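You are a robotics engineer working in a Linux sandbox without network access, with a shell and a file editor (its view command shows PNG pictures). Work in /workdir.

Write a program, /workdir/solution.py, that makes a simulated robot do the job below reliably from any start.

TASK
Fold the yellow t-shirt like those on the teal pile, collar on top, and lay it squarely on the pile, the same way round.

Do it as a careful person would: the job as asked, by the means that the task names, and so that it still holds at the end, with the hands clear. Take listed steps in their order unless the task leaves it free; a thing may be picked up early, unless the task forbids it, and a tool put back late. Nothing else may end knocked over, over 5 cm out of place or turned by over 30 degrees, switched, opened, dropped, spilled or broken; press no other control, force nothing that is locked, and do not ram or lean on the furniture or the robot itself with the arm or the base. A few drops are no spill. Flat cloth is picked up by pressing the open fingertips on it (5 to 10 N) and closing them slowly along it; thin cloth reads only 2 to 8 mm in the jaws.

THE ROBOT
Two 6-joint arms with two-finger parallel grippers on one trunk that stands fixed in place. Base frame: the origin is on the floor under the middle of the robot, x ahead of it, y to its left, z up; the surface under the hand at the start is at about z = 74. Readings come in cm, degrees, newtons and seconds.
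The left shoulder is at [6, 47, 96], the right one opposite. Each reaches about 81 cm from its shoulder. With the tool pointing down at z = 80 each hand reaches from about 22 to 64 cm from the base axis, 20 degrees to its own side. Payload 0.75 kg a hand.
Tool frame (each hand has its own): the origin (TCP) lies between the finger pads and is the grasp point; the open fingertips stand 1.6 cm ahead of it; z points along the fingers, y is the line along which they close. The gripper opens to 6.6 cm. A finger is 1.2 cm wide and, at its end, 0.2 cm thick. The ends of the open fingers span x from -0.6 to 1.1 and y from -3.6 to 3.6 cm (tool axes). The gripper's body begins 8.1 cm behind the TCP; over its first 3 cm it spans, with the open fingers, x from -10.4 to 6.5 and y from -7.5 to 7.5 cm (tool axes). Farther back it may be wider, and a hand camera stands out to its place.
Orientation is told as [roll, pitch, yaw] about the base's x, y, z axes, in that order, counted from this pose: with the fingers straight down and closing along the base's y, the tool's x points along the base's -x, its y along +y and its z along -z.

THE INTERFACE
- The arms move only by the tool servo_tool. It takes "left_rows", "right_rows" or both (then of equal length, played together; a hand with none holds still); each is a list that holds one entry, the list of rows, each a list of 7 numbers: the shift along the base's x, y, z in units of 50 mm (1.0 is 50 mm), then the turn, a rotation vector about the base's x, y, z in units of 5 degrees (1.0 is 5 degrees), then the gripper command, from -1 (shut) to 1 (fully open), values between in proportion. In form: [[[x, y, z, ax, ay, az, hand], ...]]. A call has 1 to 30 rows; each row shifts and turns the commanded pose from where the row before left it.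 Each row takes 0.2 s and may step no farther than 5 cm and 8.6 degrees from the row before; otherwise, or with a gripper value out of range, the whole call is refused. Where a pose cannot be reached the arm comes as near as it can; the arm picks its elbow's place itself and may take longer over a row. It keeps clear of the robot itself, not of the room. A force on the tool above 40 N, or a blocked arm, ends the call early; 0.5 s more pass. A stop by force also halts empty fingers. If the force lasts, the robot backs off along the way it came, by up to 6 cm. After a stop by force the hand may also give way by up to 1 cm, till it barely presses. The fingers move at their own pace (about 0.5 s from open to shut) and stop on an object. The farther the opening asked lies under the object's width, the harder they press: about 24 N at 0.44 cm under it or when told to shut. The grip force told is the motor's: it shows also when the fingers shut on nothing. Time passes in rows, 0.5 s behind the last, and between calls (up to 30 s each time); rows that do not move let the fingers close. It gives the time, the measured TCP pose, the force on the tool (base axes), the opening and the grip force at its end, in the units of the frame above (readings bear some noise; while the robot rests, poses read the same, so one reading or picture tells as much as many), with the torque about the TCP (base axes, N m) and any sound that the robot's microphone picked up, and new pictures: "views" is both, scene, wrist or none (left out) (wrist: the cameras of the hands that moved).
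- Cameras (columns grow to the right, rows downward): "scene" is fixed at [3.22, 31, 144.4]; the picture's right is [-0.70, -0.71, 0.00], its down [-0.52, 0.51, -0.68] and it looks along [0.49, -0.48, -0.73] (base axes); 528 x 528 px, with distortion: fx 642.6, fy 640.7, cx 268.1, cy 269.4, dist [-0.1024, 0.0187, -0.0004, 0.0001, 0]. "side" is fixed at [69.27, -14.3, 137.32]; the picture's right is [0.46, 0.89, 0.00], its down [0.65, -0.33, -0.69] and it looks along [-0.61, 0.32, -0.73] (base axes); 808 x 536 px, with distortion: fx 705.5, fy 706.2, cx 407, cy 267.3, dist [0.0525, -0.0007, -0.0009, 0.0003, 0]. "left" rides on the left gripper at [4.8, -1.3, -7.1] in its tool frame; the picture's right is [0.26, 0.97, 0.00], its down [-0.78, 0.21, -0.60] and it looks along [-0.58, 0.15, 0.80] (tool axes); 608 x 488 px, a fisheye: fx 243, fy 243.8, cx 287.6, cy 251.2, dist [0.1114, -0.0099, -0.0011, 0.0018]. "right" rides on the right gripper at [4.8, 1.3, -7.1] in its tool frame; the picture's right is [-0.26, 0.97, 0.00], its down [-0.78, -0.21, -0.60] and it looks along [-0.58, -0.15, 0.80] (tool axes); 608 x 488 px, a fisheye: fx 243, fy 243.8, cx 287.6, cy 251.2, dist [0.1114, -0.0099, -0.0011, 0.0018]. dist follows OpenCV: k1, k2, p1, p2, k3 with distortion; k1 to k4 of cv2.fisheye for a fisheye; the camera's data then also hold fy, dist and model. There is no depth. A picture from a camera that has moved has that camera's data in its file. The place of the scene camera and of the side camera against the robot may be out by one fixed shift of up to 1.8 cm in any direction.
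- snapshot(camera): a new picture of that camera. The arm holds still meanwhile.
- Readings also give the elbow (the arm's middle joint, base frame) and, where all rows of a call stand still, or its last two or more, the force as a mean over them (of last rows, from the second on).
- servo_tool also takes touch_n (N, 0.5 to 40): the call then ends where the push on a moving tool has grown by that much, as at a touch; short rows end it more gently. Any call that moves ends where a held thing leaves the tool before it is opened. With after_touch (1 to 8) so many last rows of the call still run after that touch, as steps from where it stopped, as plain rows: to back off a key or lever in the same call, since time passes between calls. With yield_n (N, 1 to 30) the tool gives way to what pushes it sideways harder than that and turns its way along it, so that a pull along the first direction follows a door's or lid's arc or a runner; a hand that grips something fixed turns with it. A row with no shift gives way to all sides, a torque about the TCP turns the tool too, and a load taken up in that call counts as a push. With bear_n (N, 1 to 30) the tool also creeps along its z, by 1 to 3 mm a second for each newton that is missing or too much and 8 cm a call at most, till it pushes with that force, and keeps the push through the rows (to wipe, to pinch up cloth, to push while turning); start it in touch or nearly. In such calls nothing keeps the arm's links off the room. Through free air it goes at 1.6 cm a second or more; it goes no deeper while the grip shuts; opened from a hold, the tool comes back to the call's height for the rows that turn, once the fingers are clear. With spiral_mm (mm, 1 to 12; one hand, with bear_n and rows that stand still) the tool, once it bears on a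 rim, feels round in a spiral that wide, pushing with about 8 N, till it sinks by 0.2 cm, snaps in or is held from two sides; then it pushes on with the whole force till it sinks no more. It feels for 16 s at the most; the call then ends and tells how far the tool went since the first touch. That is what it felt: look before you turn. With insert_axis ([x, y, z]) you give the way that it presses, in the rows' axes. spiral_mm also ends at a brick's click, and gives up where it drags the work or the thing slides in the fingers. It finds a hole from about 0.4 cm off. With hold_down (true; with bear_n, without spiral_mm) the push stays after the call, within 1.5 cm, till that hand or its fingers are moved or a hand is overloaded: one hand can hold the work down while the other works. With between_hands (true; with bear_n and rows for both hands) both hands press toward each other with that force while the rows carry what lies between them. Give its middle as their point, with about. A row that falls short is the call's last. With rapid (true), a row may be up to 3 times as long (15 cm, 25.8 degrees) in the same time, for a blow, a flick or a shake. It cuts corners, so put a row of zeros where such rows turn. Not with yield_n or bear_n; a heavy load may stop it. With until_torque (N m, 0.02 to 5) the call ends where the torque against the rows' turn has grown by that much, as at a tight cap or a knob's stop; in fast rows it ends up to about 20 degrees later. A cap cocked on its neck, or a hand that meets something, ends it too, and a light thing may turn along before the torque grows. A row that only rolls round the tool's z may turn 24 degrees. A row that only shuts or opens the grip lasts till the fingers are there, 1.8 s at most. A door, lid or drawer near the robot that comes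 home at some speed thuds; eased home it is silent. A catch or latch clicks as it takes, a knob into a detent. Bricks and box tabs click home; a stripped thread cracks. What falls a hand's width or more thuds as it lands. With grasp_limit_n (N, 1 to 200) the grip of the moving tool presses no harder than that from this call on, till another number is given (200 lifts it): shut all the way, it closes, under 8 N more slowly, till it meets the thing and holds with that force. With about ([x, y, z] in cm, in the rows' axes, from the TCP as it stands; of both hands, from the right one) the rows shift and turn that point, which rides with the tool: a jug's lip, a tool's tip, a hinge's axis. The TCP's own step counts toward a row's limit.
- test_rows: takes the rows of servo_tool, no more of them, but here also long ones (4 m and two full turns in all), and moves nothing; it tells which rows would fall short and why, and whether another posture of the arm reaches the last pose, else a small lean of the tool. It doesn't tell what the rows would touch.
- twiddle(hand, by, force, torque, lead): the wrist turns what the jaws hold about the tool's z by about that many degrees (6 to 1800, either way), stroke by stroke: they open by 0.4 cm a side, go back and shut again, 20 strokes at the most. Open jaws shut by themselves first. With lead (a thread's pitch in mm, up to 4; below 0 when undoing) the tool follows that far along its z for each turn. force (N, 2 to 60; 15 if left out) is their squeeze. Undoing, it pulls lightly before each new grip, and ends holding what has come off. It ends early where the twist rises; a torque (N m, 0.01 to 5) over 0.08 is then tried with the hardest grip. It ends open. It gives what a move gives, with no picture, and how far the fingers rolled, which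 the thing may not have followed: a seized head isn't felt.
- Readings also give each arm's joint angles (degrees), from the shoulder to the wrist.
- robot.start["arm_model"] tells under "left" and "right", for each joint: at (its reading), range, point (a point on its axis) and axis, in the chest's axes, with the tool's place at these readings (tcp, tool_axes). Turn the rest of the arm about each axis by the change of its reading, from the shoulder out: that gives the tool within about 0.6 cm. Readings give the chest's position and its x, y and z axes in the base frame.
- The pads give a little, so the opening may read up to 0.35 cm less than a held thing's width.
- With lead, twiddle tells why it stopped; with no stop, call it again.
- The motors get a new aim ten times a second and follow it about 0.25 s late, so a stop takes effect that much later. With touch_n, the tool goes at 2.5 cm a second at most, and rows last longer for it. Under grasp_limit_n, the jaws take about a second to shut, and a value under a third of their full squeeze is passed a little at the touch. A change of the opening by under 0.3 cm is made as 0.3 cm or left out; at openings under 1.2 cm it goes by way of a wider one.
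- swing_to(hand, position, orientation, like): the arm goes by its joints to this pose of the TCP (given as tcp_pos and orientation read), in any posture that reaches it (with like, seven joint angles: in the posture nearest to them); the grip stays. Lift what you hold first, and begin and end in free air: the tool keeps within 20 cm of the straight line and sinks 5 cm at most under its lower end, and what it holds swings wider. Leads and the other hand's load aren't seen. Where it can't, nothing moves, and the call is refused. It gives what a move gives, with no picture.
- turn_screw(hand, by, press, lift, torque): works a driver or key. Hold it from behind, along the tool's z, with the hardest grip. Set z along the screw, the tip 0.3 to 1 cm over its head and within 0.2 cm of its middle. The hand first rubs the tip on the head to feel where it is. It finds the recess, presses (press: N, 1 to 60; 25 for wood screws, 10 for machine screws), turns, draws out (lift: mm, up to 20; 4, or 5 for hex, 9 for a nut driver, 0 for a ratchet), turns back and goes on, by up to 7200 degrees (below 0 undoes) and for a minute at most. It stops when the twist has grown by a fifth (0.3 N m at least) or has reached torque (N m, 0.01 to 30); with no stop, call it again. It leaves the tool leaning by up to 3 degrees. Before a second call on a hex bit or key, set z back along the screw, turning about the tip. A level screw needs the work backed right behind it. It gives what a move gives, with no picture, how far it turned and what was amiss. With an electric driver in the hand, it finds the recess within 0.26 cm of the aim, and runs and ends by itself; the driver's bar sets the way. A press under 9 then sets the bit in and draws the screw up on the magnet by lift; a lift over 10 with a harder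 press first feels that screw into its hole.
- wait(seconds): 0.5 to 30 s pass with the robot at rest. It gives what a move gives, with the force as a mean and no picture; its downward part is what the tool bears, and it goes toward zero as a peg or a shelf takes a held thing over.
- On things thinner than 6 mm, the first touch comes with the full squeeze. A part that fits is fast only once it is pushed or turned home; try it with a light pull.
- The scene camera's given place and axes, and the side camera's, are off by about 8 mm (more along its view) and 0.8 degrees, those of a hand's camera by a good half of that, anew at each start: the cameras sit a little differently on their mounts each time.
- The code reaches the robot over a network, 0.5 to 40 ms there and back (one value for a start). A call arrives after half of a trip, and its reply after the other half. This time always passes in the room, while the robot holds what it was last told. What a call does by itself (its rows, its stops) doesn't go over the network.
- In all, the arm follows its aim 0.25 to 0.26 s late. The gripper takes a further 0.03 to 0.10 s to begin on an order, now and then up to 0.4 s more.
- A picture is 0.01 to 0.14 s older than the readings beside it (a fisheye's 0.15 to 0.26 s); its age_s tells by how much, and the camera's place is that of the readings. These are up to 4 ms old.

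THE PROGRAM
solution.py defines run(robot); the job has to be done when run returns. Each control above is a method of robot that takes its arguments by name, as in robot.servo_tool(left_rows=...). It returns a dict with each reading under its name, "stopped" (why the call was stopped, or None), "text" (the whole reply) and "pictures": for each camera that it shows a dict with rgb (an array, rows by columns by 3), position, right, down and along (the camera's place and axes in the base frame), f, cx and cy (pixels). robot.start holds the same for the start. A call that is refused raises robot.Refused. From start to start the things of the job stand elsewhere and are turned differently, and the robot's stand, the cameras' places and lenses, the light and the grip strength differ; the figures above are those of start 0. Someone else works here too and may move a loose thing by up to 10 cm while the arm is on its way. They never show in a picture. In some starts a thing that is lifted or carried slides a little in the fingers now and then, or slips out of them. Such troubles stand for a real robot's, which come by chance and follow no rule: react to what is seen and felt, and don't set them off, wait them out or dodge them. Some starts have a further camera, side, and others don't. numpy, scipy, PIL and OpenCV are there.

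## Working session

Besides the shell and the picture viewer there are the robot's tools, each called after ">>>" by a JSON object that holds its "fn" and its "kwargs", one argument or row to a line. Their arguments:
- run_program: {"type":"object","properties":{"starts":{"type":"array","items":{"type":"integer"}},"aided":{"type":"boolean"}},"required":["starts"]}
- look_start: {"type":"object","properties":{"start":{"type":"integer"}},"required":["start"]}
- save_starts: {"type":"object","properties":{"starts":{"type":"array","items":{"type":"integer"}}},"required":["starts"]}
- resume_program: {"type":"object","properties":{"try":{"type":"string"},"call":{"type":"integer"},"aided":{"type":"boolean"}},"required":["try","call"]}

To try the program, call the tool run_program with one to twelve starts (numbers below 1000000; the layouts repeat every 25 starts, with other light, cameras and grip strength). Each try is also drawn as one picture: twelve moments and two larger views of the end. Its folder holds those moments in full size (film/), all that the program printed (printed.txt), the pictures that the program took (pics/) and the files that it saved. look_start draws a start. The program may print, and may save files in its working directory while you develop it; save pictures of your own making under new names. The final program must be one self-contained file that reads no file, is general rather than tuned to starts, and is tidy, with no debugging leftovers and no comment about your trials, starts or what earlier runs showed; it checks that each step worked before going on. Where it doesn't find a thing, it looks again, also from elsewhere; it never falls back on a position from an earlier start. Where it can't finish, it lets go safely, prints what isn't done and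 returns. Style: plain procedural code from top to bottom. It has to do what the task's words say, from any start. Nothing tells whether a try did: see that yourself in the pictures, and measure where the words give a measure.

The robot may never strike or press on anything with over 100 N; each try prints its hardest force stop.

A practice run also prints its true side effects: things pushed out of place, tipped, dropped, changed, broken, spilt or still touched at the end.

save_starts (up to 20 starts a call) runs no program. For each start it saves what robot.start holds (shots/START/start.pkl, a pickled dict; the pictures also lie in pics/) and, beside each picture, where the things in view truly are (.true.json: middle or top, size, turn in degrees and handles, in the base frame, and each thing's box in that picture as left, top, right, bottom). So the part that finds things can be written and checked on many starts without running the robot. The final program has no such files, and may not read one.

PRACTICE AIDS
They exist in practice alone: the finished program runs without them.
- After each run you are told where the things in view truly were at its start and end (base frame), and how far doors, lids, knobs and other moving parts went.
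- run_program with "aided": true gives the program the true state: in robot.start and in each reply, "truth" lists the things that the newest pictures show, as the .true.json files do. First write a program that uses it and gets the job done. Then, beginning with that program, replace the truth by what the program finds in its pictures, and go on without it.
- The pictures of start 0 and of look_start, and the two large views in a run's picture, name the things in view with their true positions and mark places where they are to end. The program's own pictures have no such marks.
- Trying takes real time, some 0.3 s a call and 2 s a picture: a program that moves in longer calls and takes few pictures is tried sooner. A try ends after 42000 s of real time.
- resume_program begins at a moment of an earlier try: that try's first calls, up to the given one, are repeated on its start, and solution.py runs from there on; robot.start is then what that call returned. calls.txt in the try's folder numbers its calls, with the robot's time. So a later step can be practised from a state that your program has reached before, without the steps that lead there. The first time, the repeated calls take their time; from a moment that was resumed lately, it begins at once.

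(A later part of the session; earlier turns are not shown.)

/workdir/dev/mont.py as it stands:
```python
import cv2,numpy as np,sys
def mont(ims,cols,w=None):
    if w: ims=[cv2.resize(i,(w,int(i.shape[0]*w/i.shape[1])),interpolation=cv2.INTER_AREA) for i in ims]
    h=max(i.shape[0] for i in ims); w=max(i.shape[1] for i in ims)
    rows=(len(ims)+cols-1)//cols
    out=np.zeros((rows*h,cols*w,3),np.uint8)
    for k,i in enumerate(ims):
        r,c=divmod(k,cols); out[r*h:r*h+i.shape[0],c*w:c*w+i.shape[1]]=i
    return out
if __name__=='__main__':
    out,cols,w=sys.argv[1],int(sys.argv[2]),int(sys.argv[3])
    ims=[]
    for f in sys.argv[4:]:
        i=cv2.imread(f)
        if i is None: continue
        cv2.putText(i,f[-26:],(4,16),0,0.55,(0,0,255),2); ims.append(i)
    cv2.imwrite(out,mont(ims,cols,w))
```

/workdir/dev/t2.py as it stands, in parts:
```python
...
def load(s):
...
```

```bash
cd /workdir && cat src/b_see.py
```

```text
# ---------------------------------------------------------------- the hand cameras

def colour_masks(rgb):
    """Which pixels show yellow cloth, bare wood and teal cloth."""
    image = cv2.GaussianBlur(rgb.astype(np.float32), (0, 0), 1.0) + 3
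    red, green, blue = np.moveaxis(np.log(image), 2, 0)
    warm = (image.max(axis=2) > 70) & (red - green > -0.03) & (red - blue > 0.15)
    yellowness = np.clip((2 * green - red - blue) * 200 + 60, 0, 255).astype(np.uint8)
    limit = cv2.threshold(yellowness[warm], 0, 255, cv2.THRESH_OTSU)[0] if warm.any() else 255
    teal = (image.max(axis=2) > 25) & (red - green < -0.2)
    return large_patches(warm & (yellowness > limit)), warm & (yellowness <= limit), large_patches(teal)


def large_patches(mask):
    mask = cv2.morphologyEx(mask.astype(np.uint8), cv2.MORPH_OPEN, np.ones((3, 3), np.uint8))
    _, labels, stats, _ = cv2.connectedComponentsWithStats(mask)
    return (stats[:, cv2.CC_STAT_AREA] > 300)[labels] & (mask > 0)


def border_pixels(inside, outside):
    """Pixels on the border of one mask, where it meets the other and nothing hides it."""
    hidden = cv2.morphologyEx((~inside & ~outside).astype(np.uint8), cv2.MORPH_OPEN, np.ones((3, 3), np.uint8))
    hidden[[0, -1]] = hidden[:, [0, -1]] = 1
    cross = cv2.getStructuringElement(cv2.MORPH_CROSS, (3, 3))
    border = cv2.morphologyEx(inside.astype(np.uint8), cv2.MORPH_GRADIENT, cross) > 0
    return np.argwhere(border & (cv2.dilate(hidden, np.ones((9, 9), np.uint8)) == 0))[:, ::-1].astype(float)


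def pixel_rays(picture, pixels):
    """Unit rays, in the camera's own axes, through pixels of a fisheye picture."""
    flat = (pixels - [picture['cx'], picture['cy']]) / [picture['f'], picture['fy']]
    radius = np.linalg.norm(flat, axis=1) + 1e-9
    angle = radius.copy()
    for _ in range(20):
        angle = radius / np.polyval([*picture['dist'][::-1], 1], angle ** 2)
    return np.c_[flat * (np.sin(angle) / radius)[:, None], np.cos(angle)]


def take_view(rig, hand):
    picture = rig['robot'].snapshot(camera=hand)['pictures'][hand]
    return make_view(rig, hand, picture, rig['now'])


def make_view(rig, hand, picture, reading):
    tcp, tool = read_pose(reading, hand)
    joints = read_joints(reading, hand)
    yellow, wood, teal = colour_masks(picture['rgb'])
    axes = np.array([picture['right'], picture['down'], picture['along']])
    view = {'hand': hand, 'picture': picture, 'joints': joints, 'motion': chain(rig[hand], joints)[3],
            'mount': (np.array(picture['position']) - tcp) @ tool, 'axes': axes @ tool,
            'yellow': yellow, 'wood': wood, 'teal': teal}
    for name, inside, outside in (('yellow', yellow, wood | teal), ('teal', teal, wood | yellow)):
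        rays = pixel_rays(picture, border_pixels(inside, outside))
        view[name + ' rays'] = rays[rays @ axes[:, 2] < -0.4]
    return view


def camera_pose(rig, view, flaws=None):
    """The true place and axes (as rows) of the camera that took a view."""
    arm = rig[view['hand']]
    flaws = arm['flaws'] if flaws is None else flaws
    tcp, tool = chain(arm, view['joints'] + joint_error(flaws, view['motion']))[:2]
    return tcp + tool @ (view['mount'] + flaws[3:6]), view['axes'] @ (tool @ turn(flaws[:3])).T


def on_level(camera, rays, height):
    """Where rays meet a level plane, and how many cm there a pixel's error makes."""
    origin, axes = camera
    rays = rays @ axes
    distance = (height - origin[2]) / rays[:, 2]
    return origin[:2] + rays[:, :2] * distance[:, None], distance / np.sqrt(np.abs(rays[:, 2])) / 243


def pixels_of(rig, view, points):
    origin, axes = camera_pose(rig, view)
    picture, local = view['picture'], (points - origin) @ axes.T
    radius = np.hypot(local[..., 0], local[..., 1]) + 1e-9
    angle = np.arctan2(radius, local[..., 2])
    scale = angle * np.polyval([*picture['dist'][::-1], 1], angle ** 2) / radius
    pixels = local[..., :2] * scale[..., None] * [picture['f'], picture['fy']] + [picture['cx'], picture['cy']]
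    return pixels.astype(np.float32)


def share_of(rig, views, colour, points):
    """For each point, the share of the views seeing it in which it has the colour (nan if none does)."""
    votes = np.zeros((2, *points.shape[:-1]))
    for view in views:
        pixels = pixels_of(rig, view, points)
        for vote, mask in zip(votes, (view[colour], view['yellow'] | view['wood'] | view['teal'])):
            vote += cv2.remap(mask.astype(np.uint8), pixels, None, cv2.INTER_NEAREST)
    return votes[0] / np.where(votes[1] > 0, votes[1], np.nan)


def patch_of(rig, views, colour, height):
    """The points, half a cm apart, of the largest patch of a colour on the table; None if there is none."""
    grid = np.stack(np.meshgrid(np.arange(12, 85, 0.5), np.arange(-75, 55, 0.5), [height], indexing='ij'), -1)[:, :, 0]
    mask = (np.nan_to_num(share_of(rig, views, colour, grid)) > 0.5).astype(np.uint8)
    count, labels, stats, _ = cv2.connectedComponentsWithStats(mask)
    if count < 2 or stats[1:, cv2.CC_STAT_AREA].max() < 600:
        return None
    return grid[labels == 1 + stats[1:, cv2.CC_STAT_AREA].argmax()][:, :2]


def to_table(frame, points):
    """Points given along and across a frame (x, y, angle), in the base frame."""
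    points = np.asarray(points, float)
    return frame[:2] + points[..., :1] * direction(frame[2]) + points[..., 1:2] * direction(frame[2] + 90)


def to_frame(frame, points):
    return (points - frame[:2]) @ np.array([direction(frame[2]), direction(frame[2] + 90)]).T


def beyond(polygon, points):
    """Distance of points from a clockwise polygon's edge, positive outside."""
    sides = np.roll(polygon, -1, axis=0) - polygon
    offsets = points[:, None] - polygon
    along = np.clip((offsets * sides).sum(axis=2) / ((sides ** 2).sum(axis=1) + 1e-9), 0, 1)
    offsets = offsets - along[..., None] * sides
    nearest = np.linalg.norm(offsets, axis=2).argmin(axis=1)
    offsets, sides = offsets[np.arange(len(points)), nearest], sides[nearest]
    return np.linalg.norm(offsets, axis=1) * np.sign(sides[:, 0] * offsets[:, 1] - sides[:, 1] * offsets[:, 0])


def robust_fit(misses, guess, spread):
    """The numbers near a guess that make the misses (in pixels) small, whatever a few stray ones say."""
    def cost(steps, scale):
        miss = misses(guess + steps * spread) / scale
        return np.r_[np.sign(miss) * np.sqrt(np.log1p(miss ** 2)) * scale / 1.5, steps]

    steps = np.zeros(len(guess))
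    for scale in (15, 4, 1.5):
        steps = least_squares(cost, steps, args=(scale,), max_nfev=12).x
    return guess + steps * spread


def some(rays, count):
    return rays[::max(1, len(rays) // count)]


# ---------------------------------------------------------------- the shirt

# Half the outline of a t-shirt, along it from the hem and across it from its middle.
HEM, ARMPIT, CUFF_LOW, CUFF_HIGH, SHOULDER, COLLAR = range(6)
HALF_SHIRT = np.array([[0, 16.9], [26.9, 16.9], [25.2, 20.8], [34.7, 26.8], [40.4, 17.2], [45.0, 6.1],
                       [46.0, 5.7], [44.6, 3.0], [44.35, 0]])
WAIST = 22.0
CLOTH = TABLE + 0.2


def shirt_outline(half):
    return np.r_[half, half[-2::-1] * [1, -1]]


def rough_shirt_frame(patch):
    """The hem's middle and the way to the collar, from the patch that the flat shirt covers."""
    outline = shirt_outline(HALF_SHIRT)
    moments = cv2.moments(outline.astype(np.float32))
    frames = [np.r_[patch.mean(axis=0) - moments['m10'] / moments['m00'] * direction(angle), angle]
              for angle in range(-180, 180, 5)]
    return min(frames, key=lambda frame: np.maximum(beyond(outline, to_frame(frame, patch[::7])), 0).sum())


def calibrate(rig, views, frame):
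    """Fit both arms' flaws and the flat shirt's frame and size to the views. Gives frame, half outline, miss."""
    rays = [some(view['yellow rays'], 60) for view in views]

    def misses(numbers):
        flaws = dict(zip(HANDS, numbers[5:].reshape(2, -1)))
        found = [on_level(camera_pose(rig, view, flaws[view['hand']]), r, CLOTH) for view, r in zip(views, rays)]
        points, grain = (np.concatenate(part) for part in zip(*found))
        return beyond(shirt_outline(HALF_SHIRT * numbers[3:5]), to_frame(numbers, points)) / grain

    guess = np.r_[frame, 1, 1, np.zeros(2 * len(FLAW_SPREAD))]
    numbers = robust_fit(misses, guess, np.r_[5, 5, 10, 0.01, 0.01, FLAW_SPREAD, FLAW_SPREAD])
    for hand, flaws in zip(HANDS, numbers[5:].reshape(2, -1)):
        rig[hand]['flaws'] = flaws
    return numbers[:3], HALF_SHIRT * numbers[3:5], np.percentile(np.abs(misses(numbers)), 75)


def look_from(rig, places):
    """Take each hand to its place and give what its camera sees there."""
    move(rig, {hand: [place, place] for hand, place in places.items()})
    return [take_view(rig, hand) for hand in places]


def mirrored(x, y, z, heading, lean):
    """A place for the left hand and its mirror image for the right."""
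    return {hand: np.array([x, side * y, z, side * heading, lean, 0, FULL_OPENING]) for hand, side in SIDE.items()}


SURVEY = [(34, 17, 100, 10, 10), (47, 15, 91, 35, 0), (54, 12, 92, -35, 30), (31, 13, 88, -70, 20),
          (30, 17, 94, 20, -10), (44, 15, 98, -15, 15)]


def folded_outline(half, folds):
    """The shirt's outline with its sides folded in; folds gives a side's distance at hem, waist and shoulder."""
    halves = []
    for side in (1, -1):
        points = half
        if side in folds:
            near, middle, far = folds[side]
            shoulder = np.interp(far, half[[COLLAR, SHOULDER], 1], half[[COLLAR, SHOULDER], 0])
            points = np.r_[[[0, near], [WAIST, middle], [shoulder, far]], half[COLLAR:]]
        halves.append(points * [1, side])
    return np.r_[halves[0], halves[1][-2::-1]]


def locate_shirt(rig, views, half, frame, folds):
    """Fit the frame and the fold lines of the shirt to the views. Gives frame, folds and the miss."""
    found = [on_level(camera_pose(rig, view), some(view['yellow rays'], 120), CLOTH + 0.1 * len(folds))
             for view in views]
    points, grain = (np.concatenate(part) for part in zip(*found))

    def unpack(numbers):
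        return numbers[:3], dict(zip(folds, numbers[3:].reshape(-1, 3)))

    def misses(numbers):
        return beyond(folded_outline(half, unpack(numbers)[1]), to_frame(numbers, points)) / (grain + 0.1)

    guess = np.r_[frame, np.ravel(list(folds.values()))]
    numbers = robust_fit(misses, guess, np.r_[5, 5, 10, np.full(3 * len(folds), 0.5)])
    return (*unpack(numbers), np.percentile(np.abs(misses(numbers)), 75))
```

```bash
cd /workdir && cat dev/build.sh dev/hooks.py dev/common.py dev/e10.py
```

```text
#!/bin/sh
# build.sh overlay.py : dev build;  build.sh : final build
cd /workdir; cat src/[a-z]_*.py > solution.py
[ -n "$1" ] && cat dev/hooks.py "$1" >> solution.py
python3 -c "import ast;ast.parse(open('/workdir/solution.py').read())" && wc -l solution.py


# ======== DEV HOOKS ========
import os, time, pickle, glob, sys
np.set_printoptions(precision=2, suppress=True, linewidth=200)
T0 = time.time(); CALLS = [0]
def variant(): return int(os.getcwd().split('start')[-1].split('_')[0])
def log(*a):
    with open('log.txt', 'a') as f: print(*a, file=f)
class Spy:
    def __init__(s, robot): s.r = robot; s.start = robot.start; s.Refused = robot.Refused; s.truth = robot.start.get('truth')
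    def __getattr__(s, n):
        f = getattr(s.r, n)
        def g(**k):
            CALLS[0] += 1; r = f(**k)
            if r.get('pictures') and r.get('truth'): s.truth = r['truth']
            return r
        return g
_play = play; _move = move
def report(rig, hands, o=''):
    r = rig['now']
    for h in hands:
        pl = rig[h]['place']
        log(f"#{CALLS[0]} t={r['time']:.1f} real={time.time()-T0:.0f} {h[0]} {np.round(pl,1)} d={np.round(fingertips(rig,h)-pl[:3],1)} F={r[h+'_ft_force']} o={r[h+'_opening']} g={r[h+'_grip_force']} {o}")
def play(rig, rows, **o):
    n = _play(rig, rows, **o); r = rig['now']
    if o: report(rig, rows, 'bear')
    odd = [l for l in r['text'].split('\n') if not l.startswith(('time', 'left_', 'right_', 'chest', 'truth')) and 'allow a turn' not in l]
    if odd or r['stopped']: log('   TEXT', CALLS[0], n, r['stopped'], ' / '.join(odd)[:260])
    return n
def move(rig, paths, pace=4.0):
    ok = _move(rig, paths, pace); report(rig, paths); return ok
def save(rig, name, **extra):
    pickle.dump(dict(rig={k: v for k, v in rig.items() if k != 'robot'}, call=CALLS[0], **extra), open(name + '.pkl', 'wb')); log('SAVED', name, 'call', CALLS[0])
def restore(robot, folder, name):
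    d = pickle.load(open(f'/workdir/runs/{folder}/{name}.pkl', 'rb')); rig = d['rig']; rig['robot'] = Spy(robot); CALLS[0] = d['call']; return rig, d
def watch(rig, tag=''):
    cam = {1: 'scene', 15: 'scene', 24: 'scene'}.get(variant(), 'side')
    try: r = rig['robot'].snapshot(camera=cam)
    except rig['robot'].Refused: return
    for t in r.get('truth') or []:
        if 'yellow' in t['name']: log('  truth', tag, CALLS[0], {k: v for k, v in t.items() if k not in ('box', 'name', 'corners')})
def top_view(rig, views, name, z=CLOTH, xr=(12, 75), yr=(-62, 42), s=10, polys=()):
    xs = xr[1] - (np.arange(int((xr[1]-xr[0])*s))+.5)/s; ys = yr[1] - (np.arange(int((yr[1]-yr[0])*s))+.5)/s
    G = np.stack(np.meshgrid(xs, ys, [z], indexing='ij'), -1)[:, :, 0]; acc = np.zeros(G.shape); W = np.zeros(G.shape[:2]) + 1e-30
    for v in views:
        px = pixels_of(rig, v, G); o = camera_pose(rig, v)[0]; d = np.linalg.norm(G - o, axis=2)
        ok = cv2.erode(cv2.morphologyEx((v['yellow'] | v['wood'] | v['teal']).astype(np.uint8), cv2.MORPH_CLOSE, np.ones((7, 7), np.uint8)), np.ones((5, 5), np.uint8))
        w = (cv2.remap(ok, px, None, cv2.INTER_NEAREST) + 1e-9) * ((o[2]-z) / d / d * 20) ** 12
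        acc += w[..., None] * cv2.remap(np.ascontiguousarray(v['picture']['rgb']), px, None, cv2.INTER_CUBIC); W += w
    im = np.ascontiguousarray((acc / W[..., None]).clip(0, 255).astype(np.uint8)[..., ::-1])
    for x in range(int(np.ceil(xr[0]/10))*10, int(xr[1])+1, 10):
        for y in range(int(np.ceil(yr[0]/10))*10, int(yr[1])+1, 10): cv2.drawMarker(im, (int((yr[1]-y)*s), int((xr[1]-x)*s)), (255, 0, 0), 0, 7)
        cv2.putText(im, str(x), (2, int((xr[1]-x)*s)), 0, .45, (255, 0, 0), 1)
    for y in range(int(np.ceil(yr[0]/10))*10, int(yr[1])+1, 10): cv2.putText(im, str(y), (int((yr[1]-y)*s), 12), 0, .45, (255, 0, 0), 1)
    for P in polys: cv2.polylines(im, [np.round(np.c_[(yr[1]-P[:, 1])*s, (xr[1]-P[:, 0])*s]).astype(np.int32)], True, (0, 0, 255), 1)
    cv2.imwrite(name + '.png', im); return im
import json
def runno(): return int(os.getcwd().split('/')[-1].split('_')[0])
def true_pile():
    for cam in ('scene', 'right', 'side'):
        try: t = json.load(open(f'/workdir/shots/{variant() % 25}/pics/000_{cam}.true.json'))['things']
        except FileNotFoundError: continue
        for a in t:
            if 'teal' in a['name'] and a['centre'][2] > 76: return np.array([*a['centre'][:2], (a['yaw'] + 180) % 180 - 90])
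def pinch(rig, grips, slide, force=7, peek=False):
    move(rig, {h: [changed(p, z=p[2] + 6), changed(p, z=p[2] + 2.0)] for h, p in grips.items()})
    move(rig, {h: [changed(p, z=p[2] + 0.2)] for h, p in grips.items()}, pace=1.0)
    press = dict(bear_n=force, insert_axis=[0, 0, -1])
    play(rig, {h: np.array([[0] * 6 + [grip_command(p[6])]] * 5) for h, p in grips.items()}, **press)
    if peek:
        for h in grips: rig['robot'].snapshot(camera=h)
    n = 6
    play(rig, {h: np.array([[*slide[h] / n / 5, 0, 0, 0, 0, grip_command(o)] for o in np.linspace(p[6], 0, n + 1)[1:]] + [[0] * 6 + [-1]]) for h, p in grips.items()}, **press)
    for h, p in grips.items():
        rig[h]['place'] = changed(np.r_[fingertips(rig, h), p[3:]], opening=0)
    move(rig, {h: [changed(rig[h]['place'], z=rig[h]['place'][2] + 3.5)] for h in grips}, pace=1.8)
    for h in grips: rig[h]['place'][:3] = fingertips(rig, h)
    if peek:
        for h in grips: rig['robot'].snapshot(camera=h)
    return min(rig['now'][h + '_opening'] for h in grips) > 0.06
def both(rig, tag=''):
    for cam in ('scene', 'side'):
        try: r = rig['robot'].snapshot(camera=cam)
        except rig['robot'].Refused: continue
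        if cam == 'scene':
          for t in r.get('truth') or []:
            if 'yellow' in t['name']: log('  truth', tag, CALLS[0], t['centre'], t['top_z'], t['own_corners'], t['neck'])
          teal = [(t['centre'][:2], t['yaw'] + 90) for t in r.get('truth') or [] if 'teal' in t['name']]
          if teal: log('  teal', teal)
def dubins_right(a0, h0, a1, h1, r0, r1, step=1.0):
    c0 = a0 + r0 * direction(h0 - 90); c1 = a1 + r1 * direction(h1 - 90); D = np.linalg.norm(c1 - c0)
    hm = bearing(c1 - c0) + np.degrees(np.arcsin((r1 - r0) / D))
    out = [(c0 + r0 * direction(h + 90), h) for h in np.linspace(h0, hm, int(abs(h0 - hm) / 6) + 2)]
    p, q = out[-1][0], c1 + r1 * direction(hm + 90)
    out += [(p + (q - p) * k, hm) for k in np.linspace(0, 1, int(np.linalg.norm(q - p) / 2) + 2)[1:]]
    out += [(c1 + r1 * direction(h + 90), h) for h in np.linspace(hm, h1, int(abs(h1 - hm) / 6) + 2)[1:]]
    return out
BOX = np.array([[1, 1], [1, -1], [-1, -1], [-1, 1]]) * [11.45, 9.45]
HAND = {1: 'left', -1: 'right'}
def clear(rig, z=88):
    low = {h: [changed(rig[h]['place'], z=z)] for h in HANDS if rig[h]['place'][2] < z - 3}
    if low: move(rig, low)
def survey(rig):
    clear(rig)
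    return look_from(rig, {'left': np.array([29, 15, 97, 0, -3, 0, 6.6]), 'right': np.array([51, -11, 97, 10, 8, 0, 6.6])}) + look_from(rig, {'left': np.array([51, 11, 97, -10, 8, 0, 6.6]), 'right': np.array([29, -15, 97, 0, -3, 0, 6.6])})
def relocate(rig, shirt, views, name=None):
    shirt['frame'], shirt['folds'], miss = locate_shirt(rig, views, shirt['half'], shirt['frame'], shirt['folds'])
    log('FIT', name, shirt['frame'], shirt['folds'], round(miss, 1))
    if name: top_view(rig, views, name, xr=(14, 68), yr=(-20, 20) if len(shirt['folds']) == 2 else (-20, 34), s=12, polys=[to_table(shirt['frame'], folded_outline(shirt['half'], shirt['folds']))])
def begin(robot):
    rig = {'robot': Spy(robot), 'now': robot.start, **{h: make_arm(robot.start, h) for h in HANDS}}
    views = []
    for spot in SURVEY:
        views += look_from(rig, mirrored(*spot))
    frame = rough_shirt_frame(patch_of(rig, views, 'yellow', CLOTH))
    frame, half, miss = calibrate(rig, views, frame)
    log('calib', frame, half[6] / HALF_SHIRT[6], miss)
    shirt = {'frame': frame, 'half': half, 'folds': {}}
    save(rig, 'calib', shirt=shirt, views=views)
    return rig, shirt
def slide_shirt(rig, shirt, goal):
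    frame = shirt['frame']; s = 1 if to_table(goal, [20, 0])[1] > to_table(frame, [20, 0])[1] else -1
    v = 5.5 if s in shirt['folds'] else 10
    spots = {HAND[-s]: (np.array([9, s * v]), s * 85), HAND[s]: (np.array([39, s * v]), -s * 25)}
    starts = {}
    for h, (spot, heading) in spots.items():
        a, b = to_table(frame, spot), to_table(goal, spot)
        lean = max(lean_to_reach(rig, h, [*p, CLOTH, heading, 0, 0, 0])[4] for p in (a, b))
        starts[h] = np.array([*a, CLOTH, heading, lean, 0, 0])
    clear(rig)
    move(rig, {h: [changed(p, z=88), changed(p, z=77)] for h, p in starts.items()})
    move(rig, {h: [changed(p, z=CLOTH + 0.3)] for h, p in starts.items()}, pace=1.2)
    press = dict(bear_n=4, insert_axis=[0, 0, -1])
    play(rig, {h: np.array([[0] * 6 + [-1]] * 3) for h in starts}, **press)
    way = {h: to_table(goal, spots[h][0]) - fingertips(rig, h)[:2] for h in starts}
    n = int(max(np.linalg.norm(w) for w in way.values()) / 1.2) + 2
    play(rig, {h: np.array([[*(w * (1 + 0.6 / np.linalg.norm(w))) / n / 5, 0, 0, 0, 0, -1]] * n) for h, w in way.items()}, **press)
    for h in starts: log('slid', h, fingertips(rig, h)[:2] - to_table(goal, spots[h][0])); rig[h]['place'][:3] = fingertips(rig, h)
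    move(rig, {h: [changed(rig[h]['place'], z=86)] for h in starts})
    shirt['frame'] = np.array(goal, float)
import json
def runno(): return int(os.getcwd().split('/')[-1].split('_')[0])
def true_pile():
    for cam in ('scene', 'right', 'side'):
        try: t = json.load(open(f'/workdir/shots/{variant() % 25}/pics/000_{cam}.true.json'))['things']
        except FileNotFoundError: continue
        for a in t:
            if 'teal' in a['name'] and a['centre'][2] > 76: return np.array([*a['centre'][:2], (a['yaw'] + 180) % 180 - 90])
def pinch(rig, grips, slide, force=7, peek=False):
    move(rig, {h: [changed(p, z=p[2] + 6), changed(p, z=p[2] + 2.0)] for h, p in grips.items()})
    move(rig, {h: [changed(p, z=p[2] + 0.2)] for h, p in grips.items()}, pace=1.0)
    press = dict(bear_n=force, insert_axis=[0, 0, -1])
    play(rig, {h: np.array([[0] * 6 + [grip_command(p[6])]] * 5) for h, p in grips.items()}, **press)
    if peek:
        for h in grips: rig['robot'].snapshot(camera=h)
    n = 6
    play(rig, {h: np.array([[*slide[h] / n / 5, 0, 0, 0, 0, grip_command(o)] for o in np.linspace(p[6], 0, n + 1)[1:]] + [[0] * 6 + [-1]]) for h, p in grips.items()}, **press)
    for h, p in grips.items():
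        rig[h]['place'] = changed(np.r_[fingertips(rig, h), p[3:]], opening=0)
    move(rig, {h: [changed(rig[h]['place'], z=rig[h]['place'][2] + 3.5)] for h in grips}, pace=1.8)
    for h in grips: rig[h]['place'][:3] = fingertips(rig, h)
    if peek:
        for h in grips: rig['robot'].snapshot(camera=h)
    return min(rig['now'][h + '_opening'] for h in grips) > 0.06
def both(rig, tag=''):
    for cam in ('scene', 'side'):
        try: r = rig['robot'].snapshot(camera=cam)
        except rig['robot'].Refused: continue
        if cam == 'scene':
          for t in r.get('truth') or []:
            if 'yellow' in t['name']: log('  truth', tag, CALLS[0], t['centre'], t['top_z'], t['own_corners'], t['neck'])
          teal = [(t['centre'][:2], t['yaw'] + 90) for t in r.get('truth') or [] if 'teal' in t['name']]
          if teal: log('  teal', teal)
def dubins_right(a0, h0, a1, h1, r0, r1, step=1.0):
    c0 = a0 + r0 * direction(h0 - 90); c1 = a1 + r1 * direction(h1 - 90); D = np.linalg.norm(c1 - c0)
    hm = bearing(c1 - c0) + np.degrees(np.arcsin((r1 - r0) / D))
    out = [(c0 + r0 * direction(h + 90), h) for h in np.linspace(h0, hm, int(abs(h0 - hm) / 6) + 2)]
    p, q = out[-1][0], c1 + r1 * direction(hm + 90)
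    out += [(p + (q - p) * k, hm) for k in np.linspace(0, 1, int(np.linalg.norm(q - p) / 2) + 2)[1:]]
    out += [(c1 + r1 * direction(h + 90), h) for h in np.linspace(hm, h1, int(abs(h1 - hm) / 6) + 2)[1:]]
    return out
BOX = np.array([[1, 1], [1, -1], [-1, -1], [-1, 1]]) * [11.45, 9.45]
HAND = {1: 'left', -1: 'right'}
def clear(rig, z=88):
    low = {h: [changed(rig[h]['place'], z=z)] for h in HANDS if rig[h]['place'][2] < z - 3}
    if low: move(rig, low)
def survey(rig):
    clear(rig)
    return look_from(rig, {'left': np.array([29, 15, 97, 0, -3, 0, 6.6]), 'right': np.array([51, -11, 97, 10, 8, 0, 6.6])}) + look_from(rig, {'left': np.array([51, 11, 97, -10, 8, 0, 6.6]), 'right': np.array([29, -15, 97, 0, -3, 0, 6.6])})
def relocate(rig, shirt, views, name=None):
    shirt['frame'], shirt['folds'], miss = locate_shirt(rig, views, shirt['half'], shirt['frame'], shirt['folds'])
    log('FIT', name, shirt['frame'], shirt['folds'], round(miss, 1))
    if name: top_view(rig, views, name, xr=(14, 68), yr=(-20, 20) if len(shirt['folds']) == 2 else (-20, 34), s=12, polys=[to_table(shirt['frame'], folded_outline(shirt['half'], shirt['folds']))])
def begin(robot):
    rig = {'robot': Spy(robot), 'now': robot.start, **{h: make_arm(robot.start, h) for h in HANDS}}
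    views = []
    for spot in SURVEY:
        views += look_from(rig, mirrored(*spot))
    frame = rough_shirt_frame(patch_of(rig, views, 'yellow', CLOTH))
    frame, half, miss = calibrate(rig, views, frame)
    log('calib', frame, half[6] / HALF_SHIRT[6], miss)
    shirt = {'frame': frame, 'half': half, 'folds': {}}
    save(rig, 'calib', shirt=shirt, views=views)
    return rig, shirt
def slide_shirt(rig, shirt, goal):
    frame = shirt['frame']; s = 1 if to_table(goal, [20, 0])[1] > to_table(frame, [20, 0])[1] else -1
    v = 5.5 if s in shirt['folds'] else 10
    spots = {HAND[-s]: (np.array([9, s * v]), s * 85), HAND[s]: (np.array([39, s * v]), -s * 25)}
    starts = {}
    for h, (spot, heading) in spots.items():
        a, b = to_table(frame, spot), to_table(goal, spot)
        lean = max(lean_to_reach(rig, h, [*p, CLOTH, heading, 0, 0, 0])[4] for p in (a, b))
        starts[h] = np.array([*a, CLOTH, heading, lean, 0, 0])
    clear(rig)
    move(rig, {h: [changed(p, z=88), changed(p, z=77)] for h, p in starts.items()})
    move(rig, {h: [changed(p, z=CLOTH + 0.3)] for h, p in starts.items()}, pace=1.2)
    press = dict(bear_n=4, insert_axis=[0, 0, -1])
    play(rig, {h: np.array([[0] * 6 + [-1]] * 3) for h in starts}, **press)
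    way = {h: to_table(goal, spots[h][0]) - fingertips(rig, h)[:2] for h in starts}
    n = int(max(np.linalg.norm(w) for w in way.values()) / 1.2) + 2
    play(rig, {h: np.array([[*(w * (1 + 0.6 / np.linalg.norm(w))) / n / 5, 0, 0, 0, 0, -1]] * n) for h, w in way.items()}, **press)
    for h in starts: log('slid', h, fingertips(rig, h)[:2] - to_table(goal, spots[h][0])); rig[h]['place'][:3] = fingertips(rig, h)
    move(rig, {h: [changed(rig[h]['place'], z=86)] for h in starts})
    shirt['frame'] = np.array(goal, float)

# hem: heading, depth, end heading, push, fold ; cuff: share toward tip, depth, push, fold
VARIANTS = {4: (45, 2.2, 10, 2.0, 11.0, 0.5, 2.2, 2.5, 11.5), 20: (45, 2.6, 10, 2.0, 11.0, 0.7, 2.6, 2.0, 11.5),
            21: (45, 2.2, 45, 2.0, 11.0, 0.7, 2.2, 2.5, 11.5), 9: (60, 1.9, 20, 2.0, 11.0, 0.5, 2.6, 2.0, 11.5),
            1: (45, 1.8, 0, 1.0, 10.5, 0.6, 2.0, 1.0, 11.0), 24: (45, 2.6, 0, 3.0, 11.5, 0.6, 2.4, 3.5, 12.0),
            0: (60, 2.3, 20, 1.0, 10.5, 0.6, 2.4, 1.0, 11.0), 8: (45, 2.2, 0, 0.0, 10.0, 0.6, 2.4, 0.0, 10.5)}

def fold_side(rig, shirt, s):
    hh, hd, he, hpush, hfold, share, d, push, fold = VARIANTS[variant()]
    same, other = HAND[s], HAND[-s]; half = shirt['half']; m = np.array([1, s])
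    a = bearing(half[CUFF_HIGH] - half[CUFF_LOW]); inward = direction(a - 90); op = d + 1
    across = direction(-90 - hh); hop = (hd + 0.7) / np.cos(np.radians(hh)) if hh < 55 else 4.2
    held = {same: share * half[CUFF_HIGH] + (1 - share) * half[CUFF_LOW] + d * inward, other: np.array([1.0, half[HEM][1] - hd])}
    slide = {same: inward * op / 2, other: across * hop / 2}
    def grips_at(frame):
        held[other][0] = 1.0
        while to_table(frame, (held[other] - slide[other]) * m)[0] < 22.7 + (hh - 45) * 0.1: held[other][0] += 0.1
        return {h: lean_to_reach(rig, h, [*to_table(frame, (held[h] - slide[h]) * m), CLOTH, *pose]) for h, pose in
                ((same, (frame[2] + s * a, 20 * (s > 0), 0, op)), (other, (-s * hh, -25, 0, hop)))}
    clear(rig)
    views = look_from(rig, {h: changed(p, z=90) for h, p in grips_at(shirt['frame']).items()})
    relocate(rig, shirt, views); frame = shirt['frame']; grips = grips_at(frame)
    ok = pinch(rig, grips, {h: to_table(frame, slide[h] * m) - frame[:2] for h in grips}, peek=True); log('HELD', s, ok, [rig['now'][h + '_opening'] for h in (other, same)], held[other])
    folds = {same: fold, other: hfold}
    def at(h, phi):
        u, v = held[h]; r = v - folds[h]; f = np.radians(phi); k = np.clip((phi - 30) / 120, 0, 1)
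        z = CLOTH + 0.85 * (v - 9.5) * np.sin(f) + (1.5 + 0.6 * (h == same and len(shirt['folds']))) * phi / 180 + 0.5 * (1 - phi / 180)
        end = (frame[2] - s * a, 15) if h == same else (-s * he, -20 if he < 40 else -25)
        return np.array([*to_table(frame, [u, s * (folds[h] + r * np.cos(f))]), z, *(grips[h][3:5] * (1 - k) + k * np.array(end)), 0, 0])
    move(rig, {h: [at(h, p) for p in (30, 50, 70, 90, 110, 130, 150)] for h in grips}, pace=2.5)
    move(rig, {h: [at(h, p) for p in (165, 180)] for h in grips}, pace=1.5)
    for h in (other, same): rig['robot'].snapshot(camera=h)
    fw = {h: np.r_[-s * direction(frame[2] + 90) * p, np.zeros(5)] for h, p in ((same, push), (other, hpush))}
    move(rig, {h: [changed(rig[h]['place'] + fw[h] * k, opening=o) for k, o in ((0.3, 1.3), (0.7, 2.6), (1, 2.6))] + [changed(rig[h]['place'] + fw[h], opening=2.6, z=86)] for h in grips}, pace=3)
    shirt['folds'][s] = np.full(3, 9.3)

def run(robot):
    rig, shirt = begin(robot)
    fold_side(rig, shirt, -1)
    relocate(rig, shirt, survey(rig), 'top1'); watch(rig, 'one'); save(rig, 'one', shirt=shirt)
    slide_shirt(rig, shirt, np.array([20.5, -3.8, 0]))
    fold_side(rig, shirt, 1)
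    views = survey(rig); relocate(rig, shirt, views, 'top2'); watch(rig, 'end'); save(rig, 'strip', shirt=shirt, views=views)
```

```bash
cd /workdir && ls runs/020_start*/ | head -40; python3 dev/mont.py /tmp/m.png 4 480 $(for s in 4 20 21 9 1 24 0 8; do echo runs/020_start$s/top1.png; done); cat dev/e5.py dev/e8.py
```

```text
runs/020_start0/:
calib.pkl
calls.txt
film
film.png
log.txt
one.pkl
pics
printed.txt
solution.py
strip.pkl
top1.png
top2.png

runs/020_start1/:
calib.pkl
calls.txt
film
film.png
log.txt
one.pkl
pics
printed.txt
solution.py
strip.pkl
top1.png
top2.png

runs/020_start20/:
calib.pkl
calls.txt
film
film.png
log.txt
one.pkl
pics
printed.txt
solution.py
strip.pkl
top1.png
import json
def runno(): return int(os.getcwd().split('/')[-1].split('_')[0])
def true_pile():
    for cam in ('scene', 'right', 'side'):
        try: t = json.load(open(f'/workdir/shots/{variant() % 25}/pics/000_{cam}.true.json'))['things']
        except FileNotFoundError: continue
        for a in t:
            if 'teal' in a['name'] and a['centre'][2] > 76: return np.array([*a['centre'][:2], (a['yaw'] + 180) % 180 - 90])
def pinch(rig, grips, slide, force=7, peek=True):
    move(rig, {h: [changed(p, z=p[2] + 6), changed(p, z=p[2] + 2.0)] for h, p in grips.items()})
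    move(rig, {h: [changed(p, z=p[2] + 0.2)] for h, p in grips.items()}, pace=1.0)
    send(rig, {h: np.array([[0] * 6 + [grip_command(p[6])]] * 5) for h, p in grips.items()}, bear_n=force, insert_axis=[0, 0, -1])
    if peek:
        for h in grips: rig['robot'].snapshot(camera=h)
    n = 6
    send(rig, {h: np.array([[*slide[h] / n / 5, 0, 0, 0, 0, grip_command(o)] for o in np.linspace(p[6], 0, n + 1)[1:]] + [[0] * 6 + [-1]]) for h, p in grips.items()}, bear_n=force, insert_axis=[0, 0, -1])
    if peek:
        for h in grips: rig['robot'].snapshot(camera=h)
    for h, p in grips.items():
        rig[h]['place'] = changed(p, x=p[0] + slide[h][0], y=p[1] + slide[h][1], opening=0)
def both(rig, tag=''):
    for cam in ('scene', 'side'):
        try: r = rig['robot'].snapshot(camera=cam)
        except rig['robot'].Refused: continue
        if cam == 'scene':
          for t in r.get('truth') or []:
            if 'yellow' in t['name']: log('  truth', tag, CALLS[0], {k: v for k, v in t.items() if k not in ('box', 'name', 'corners')})

def run(robot):
    rig, d = restore(robot, '010_start20', 'fold2')
    both(rig, 'start')
    op = 3.0
    grips, slide = {}, {}
    for h, s in SIDE.items():
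        n = direction(s * 38)
        edge = np.array([62.9, 3 + s * 8.2])
        grips[h] = lean_to_reach(rig, h, np.array([*(edge - n * (3.6 - op / 2) - 0.5 * direction(-s * 52)), CLOTH, -s * 52, 35, 0, op]))
        slide[h] = -n * op / 2
    move(rig, {h: [changed(p, z=90)] for h, p in grips.items()})
    pinch(rig, grips, slide); both(rig, 'closed')
    if min(rig['now'][h + '_opening'] for h in HANDS) < 0.1: return
    P = {h: rig[h]['place'].copy() for h in HANDS}
    at = lambda x, z, head: {h: changed(P[h], x=x, z=z, heading=-SIDE[h] * head, lean=35) for h in HANDS}
    def go(*pts, pace=2.5): move(rig, {h: [at(*p)[h] for p in pts] for h in HANDS}, pace=pace)
    go((60, 80, 55), (59, 87, 60), (57, 93, 68)); both(rig, 'up'); take_view(rig, 'left'); take_view(rig, 'right')
    go((47, 93, 90), (38, 86, 108))
    go((32, 80, 115), (28.5, 77, 115), pace=1.5); both(rig, 'down')
    fw = np.r_[-2.0, np.zeros(6)]
    move(rig, {h: [changed(rig[h]['place'] + fw * k, opening=o) for k, o in ((0.3, 1.3), (0.7, 2.6), (1, 2.6))] + [changed(rig[h]['place'] + fw, opening=2.6, z=86)] for h in HANDS}, pace=3)
    views = look_from(rig, mirrored(34, 13, 97, -10, -3)); both(rig, 'end')
    top_view(rig, views, 'top3', xr=(14, 72), yr=(-24, 32), s=12, z=75)
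    save(rig, 'half', views=views)
import json
def runno(): return int(os.getcwd().split('/')[-1].split('_')[0])
def true_pile():
    for cam in ('scene', 'right', 'side'):
        try: t = json.load(open(f'/workdir/shots/{variant() % 25}/pics/000_{cam}.true.json'))['things']
        except FileNotFoundError: continue
        for a in t:
            if 'teal' in a['name'] and a['centre'][2] > 76: return np.array([*a['centre'][:2], (a['yaw'] + 180) % 180 - 90])
def pinch(rig, grips, slide, force=7, peek=True):
    move(rig, {h: [changed(p, z=p[2] + 6), changed(p, z=p[2] + 2.0)] for h, p in grips.items()})
    move(rig, {h: [changed(p, z=p[2] + 0.2)] for h, p in grips.items()}, pace=1.0)
    send(rig, {h: np.array([[0] * 6 + [grip_command(p[6])]] * 5) for h, p in grips.items()}, bear_n=force, insert_axis=[0, 0, -1])
    if peek:
        for h in grips: rig['robot'].snapshot(camera=h)
    n = 6
    send(rig, {h: np.array([[*slide[h] / n / 5, 0, 0, 0, 0, grip_command(o)] for o in np.linspace(p[6], 0, n + 1)[1:]] + [[0] * 6 + [-1]]) for h, p in grips.items()}, bear_n=force, insert_axis=[0, 0, -1])
    if peek:
        for h in grips: rig['robot'].snapshot(camera=h)
    for h, p in grips.items():
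        rig[h]['place'] = changed(p, x=p[0] + slide[h][0], y=p[1] + slide[h][1], opening=0)
def both(rig, tag=''):
    for cam in ('scene', 'side'):
        try: r = rig['robot'].snapshot(camera=cam)
        except rig['robot'].Refused: continue
        if cam == 'scene':
          for t in r.get('truth') or []:
            if 'yellow' in t['name']: log('  truth', tag, CALLS[0], t['centre'], t['top_z'], t['own_corners'], t['neck'])
          teal = [(t['centre'][:2], t['yaw'] + 90) for t in r.get('truth') or [] if 'teal' in t['name']]
          if teal: log('  teal', teal)
def reach_out(rig, hand, tip, heading, opening=0, least=0):
    away = bearing(np.array(tip[:2]) - rig[hand]['points'][1, :2])
    for lean in np.arange(least, 55, 0.5):
        R = turn(np.r_[direction(away - 90), 0] * lean) @ turn([0, 0, heading])
        a, b, c = Rotation.from_matrix(R).as_euler('ZYX', degrees=True)
        p = np.array([*tip, heading + (a - heading + 180) % 360 - 180, -b, c, opening])
        if stretch(rig, hand, p) <= WRIST_REACH - 0.3: break
    return p
def dubins_right(a0, h0, a1, h1, r0, r1, step=1.0):
    c0 = a0 + r0 * direction(h0 - 90); c1 = a1 + r1 * direction(h1 - 90); D = np.linalg.norm(c1 - c0)
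    hm = bearing(c1 - c0) + np.degrees(np.arcsin((r1 - r0) / D))
    out = [(c0 + r0 * direction(h + 90), h) for h in np.linspace(h0, hm, int(abs(h0 - hm) / 6) + 2)]
    p, q = out[-1][0], c1 + r1 * direction(hm + 90)
    out += [(p + (q - p) * k, hm) for k in np.linspace(0, 1, int(np.linalg.norm(q - p) / 2) + 2)[1:]]
    out += [(c1 + r1 * direction(h + 90), h) for h in np.linspace(hm, h1, int(abs(h1 - hm) / 6) + 2)[1:]]
    return out
BOX = np.array([[1, 1], [1, -1], [-1, -1], [-1, 1]]) * [11.45, 9.45]

def run(robot):
    rig, d = restore(robot, '012_start20', 'half'); CALLS[0] = 104; rig['now'] = robot.start if 'right_joint angles' in robot.start else rig['robot'].wait(seconds=0.5)
    pile = np.array([50.8, -39.5, 21]); h = 'right'
    rig[h]['place'] = np.array([53.1, -14.5, 77.5, -37.5, 0, 0, 0]); rig[h]['trail'] *= 0
    high = {17: 84, 18: 91}.get(runno(), 84)
    L = 17; h1 = pile[2] - 141; hm = pile[2] - 115
    a0 = rig[h]['place'][:2] - L * direction(-50); am = pile[:2] - 31 * direction(hm); h0 = bearing(am - a0)
    def place(a, hd, z): return reach_out(rig, h, [*(a + (L - max(0, z - 80) * 0.35) * direction(hd)), z], hd + 12)
    legs = [[place(a0 + (am - a0) * k, h0, 77.5) for k in np.linspace(0, 1, 5)] + [place(am, hd, z) for hd, z in zip(np.linspace(h0, hm, 9), np.interp(range(9), [0, 5], [77.5, 82]))]]
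    zs = lambda r: np.interp(r, [4, 14, 22, 31], [81, high - 1, high, 82])
    for rs in ((29, 26, 23, 20), (17, 14, 11), (8, 4)):
        legs.append([place(pile[:2] - r * direction(hm), hm, zs(r)) for r in rs])
    legs.append([place(pile[:2] - 4 * direction(hm), hd, 80.5) for hd in np.linspace(hm, h1, 5)])
    for part in legs:
        move(rig, {h: part}, pace=2.2); both(rig, 'drag')
    p = rig[h]['place'].copy()
    move(rig, {h: [changed(p, z=79.5), changed(p, z=79.4, opening=2), changed(p, z=79.5, opening=4), changed(p, opening=4, z=90)]})
    views = look_from(rig, {h: np.array([*pile[:2], 100, pile[2], 0, 0, 6.6])}); both(rig, 'end')
    top_view(rig, views, 'top4', xr=(28, 76), yr=(-64, -14), s=12, z=80, polys=[to_table(pile, BOX)])
```

View /tmp/m.png

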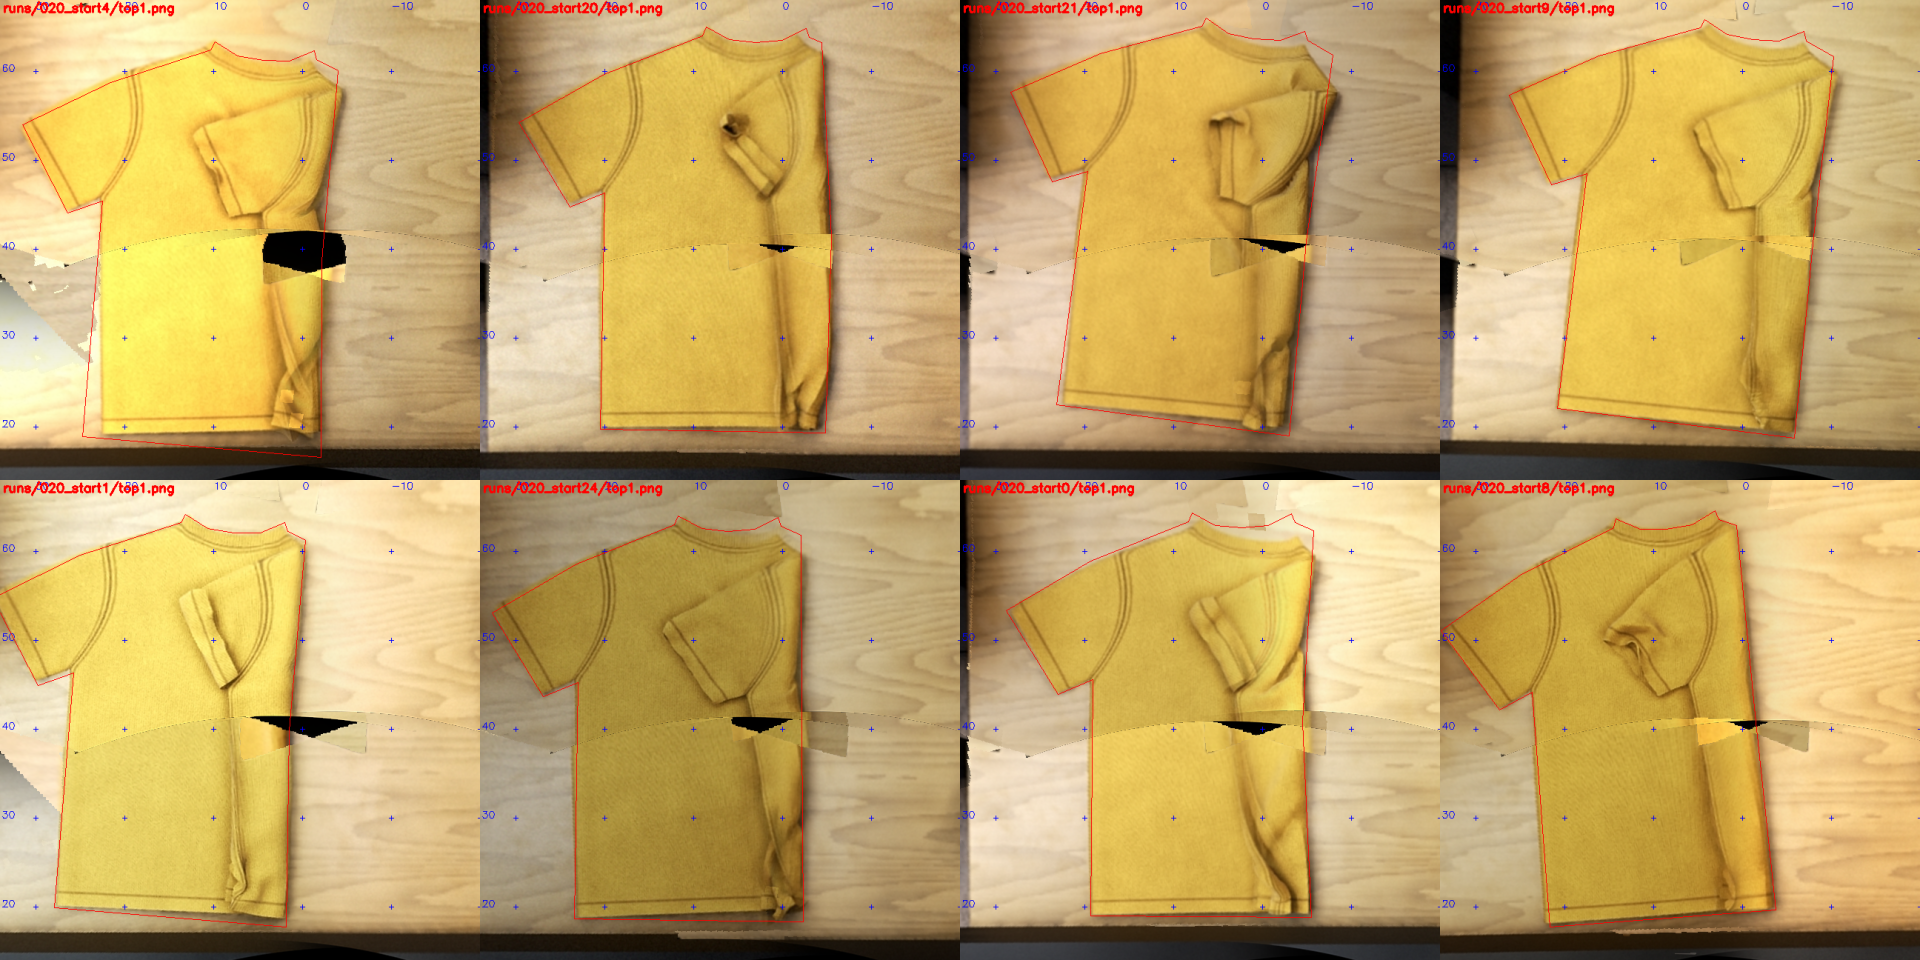

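View /workdir/start0/pics/000_side.png

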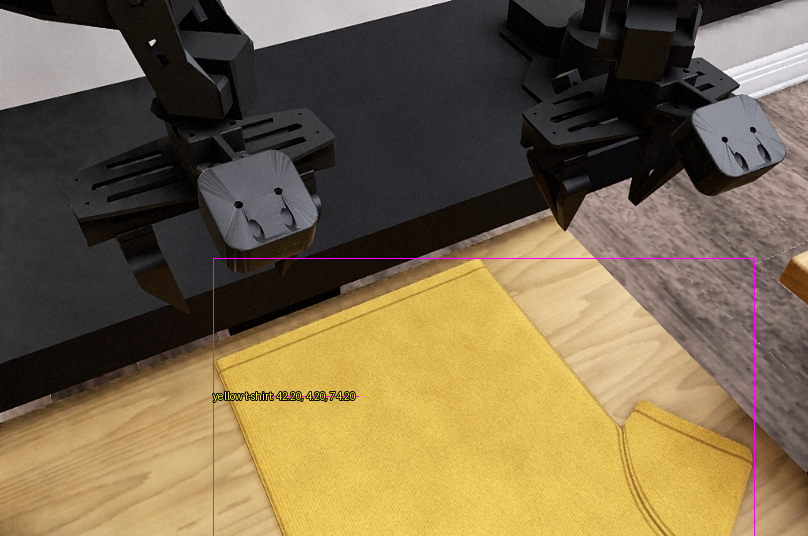

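```bash
cd /workdir
python3 - <<'E'
import json,glob,numpy as np
for s in range(25):
    things={}
    for f in sorted(glob.glob(f'shots/{s}/pics/000_*.true.json')):
        t=json.load(open(f))['things']
        for a in t: things.setdefault(a['name'],a)
    if s==0: 
        for k,v in things.items(): print(k,v)
    y=[a for k,a in things.items() if 'yellow' in k][0]
    p=[a for k,a in things.items() if 'teal' in k and a['centre'][2]>76]
    print(s, y['centre'][:2], y.get('yaw'), y.get('neck'), [(a['centre'][:2], round((a['yaw']+180)%180-90)) for a in p], [k for k in things if 'teal' not in k and 'yellow' not in k])
E
```

```text
yellow t-shirt {'name': 'yellow t-shirt', 'centre': [42.2, 4.2, 74.2], 'corners': [[53.6, 29.5, 74.3], [19.0, 20.7, 74.2], [19.1, -12.6, 74.2], [53.8, -21.0, 74.3]], 'top_z': 74.8, 'own_corners': [[19.1, -12.6, 74.2], [19.0, 20.7, 74.2], [53.6, 29.5, 74.3], [53.8, -21.0, 74.3]], 'lies_open': 1.0, 'neck': [62.5, 4.3, 74.2], 'box': [-5, -60, 354, 277]}
folded teal t-shirt {'name': 'folded teal t-shirt', 'centre': [37.1, -42.4, 77.1], 'size': [18.9, 22.9, 2.1], 'yaw': -88.0, 'tilt': 0, 'foot_top_z': [76.1, 78.2]}
0 [42.2, 4.2] None [62.5, 4.3, 74.2] [([37.1, -42.4], 2)] []
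1 [42.6, 10.3] None [62.8, 8.9, 74.2] [([49.2, -30.9], 4)] []
2 [42.3, 5.0] None [62.5, 3.7, 74.2] [] []
3 [42.7, 1.3] None [63.0, 0.9, 74.2] [([42.5, -36.6], -1)] []
4 [42.1, 5.8] None [62.4, 5.6, 74.2] [([35.4, -31.5], -9)] []
5 [42.3, 1.7] None [62.6, 1.8, 74.2] [([38.2, -38.4], 2)] []
6 [43.5, 6.5] None [63.8, 6.7, 74.2] [([50.3, -36.5], -14)] []
7 [42.9, 1.9] None [63.1, 0.3, 74.2] [([38.7, -39.4], 9)] []
8 [42.7, 8.5] None [62.9, 10.1, 74.2] [([43.1, -33.2], -7)] ['stand mixer']
9 [43.0, 3.5] None [63.2, 1.6, 74.2] [([46.7, -40.4], 29)] []
10 [42.5, -1.2] None [62.8, -1.1, 74.2] [([29.7, -39.9], 2)] []
11 [43.4, 6.7] None [63.7, 7.4, 74.2] [([39.9, -30.0], -10)] []
12 [44.1, 8.5] None [64.4, 9.7, 74.2] [([49.0, -35.8], -15)] []
13 [44.8, 7.7] None [65.1, 7.1, 74.2] [([36.3, -34.7], -19)] []
14 [41.5, -1.2] None [61.8, -0.7, 74.2] [([40.8, -47.0], 17)] []
15 [42.1, -0.4] None [62.4, 0.8, 74.2] [([36.6, -46.7], -20)] []
16 [45.9, 5.4] None [66.2, 5.3, 74.2] [([41.7, -33.2], -20)] []
17 [42.1, -3.5] None [62.4, -2.4, 74.2] [([44.9, -43.3], -26)] []
18 [45.0, 8.8] None [65.1, 6.2, 74.2] [([46.6, -31.8], -18)] []
19 [43.1, 13.5] None [63.3, 15.7, 74.2] [([35.7, -31.8], 35)] []
20 [43.5, 4.5] None [63.8, 4.3, 74.2] [] []
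21 [43.9, 4.4] None [64.1, 2.1, 74.2] [([35.8, -42.1], 10)] []
22 [42.6, 4.6] None [62.8, 2.8, 74.2] [([38.7, -39.8], 13)] []
23 [41.4, 2.0] None [61.7, 1.7, 74.2] [([41.4, -46.9], -13)] []
24 [42.9, 7.4] None [63.2, 7.7, 74.2] [([35.1, -33.6], -28)] []
```

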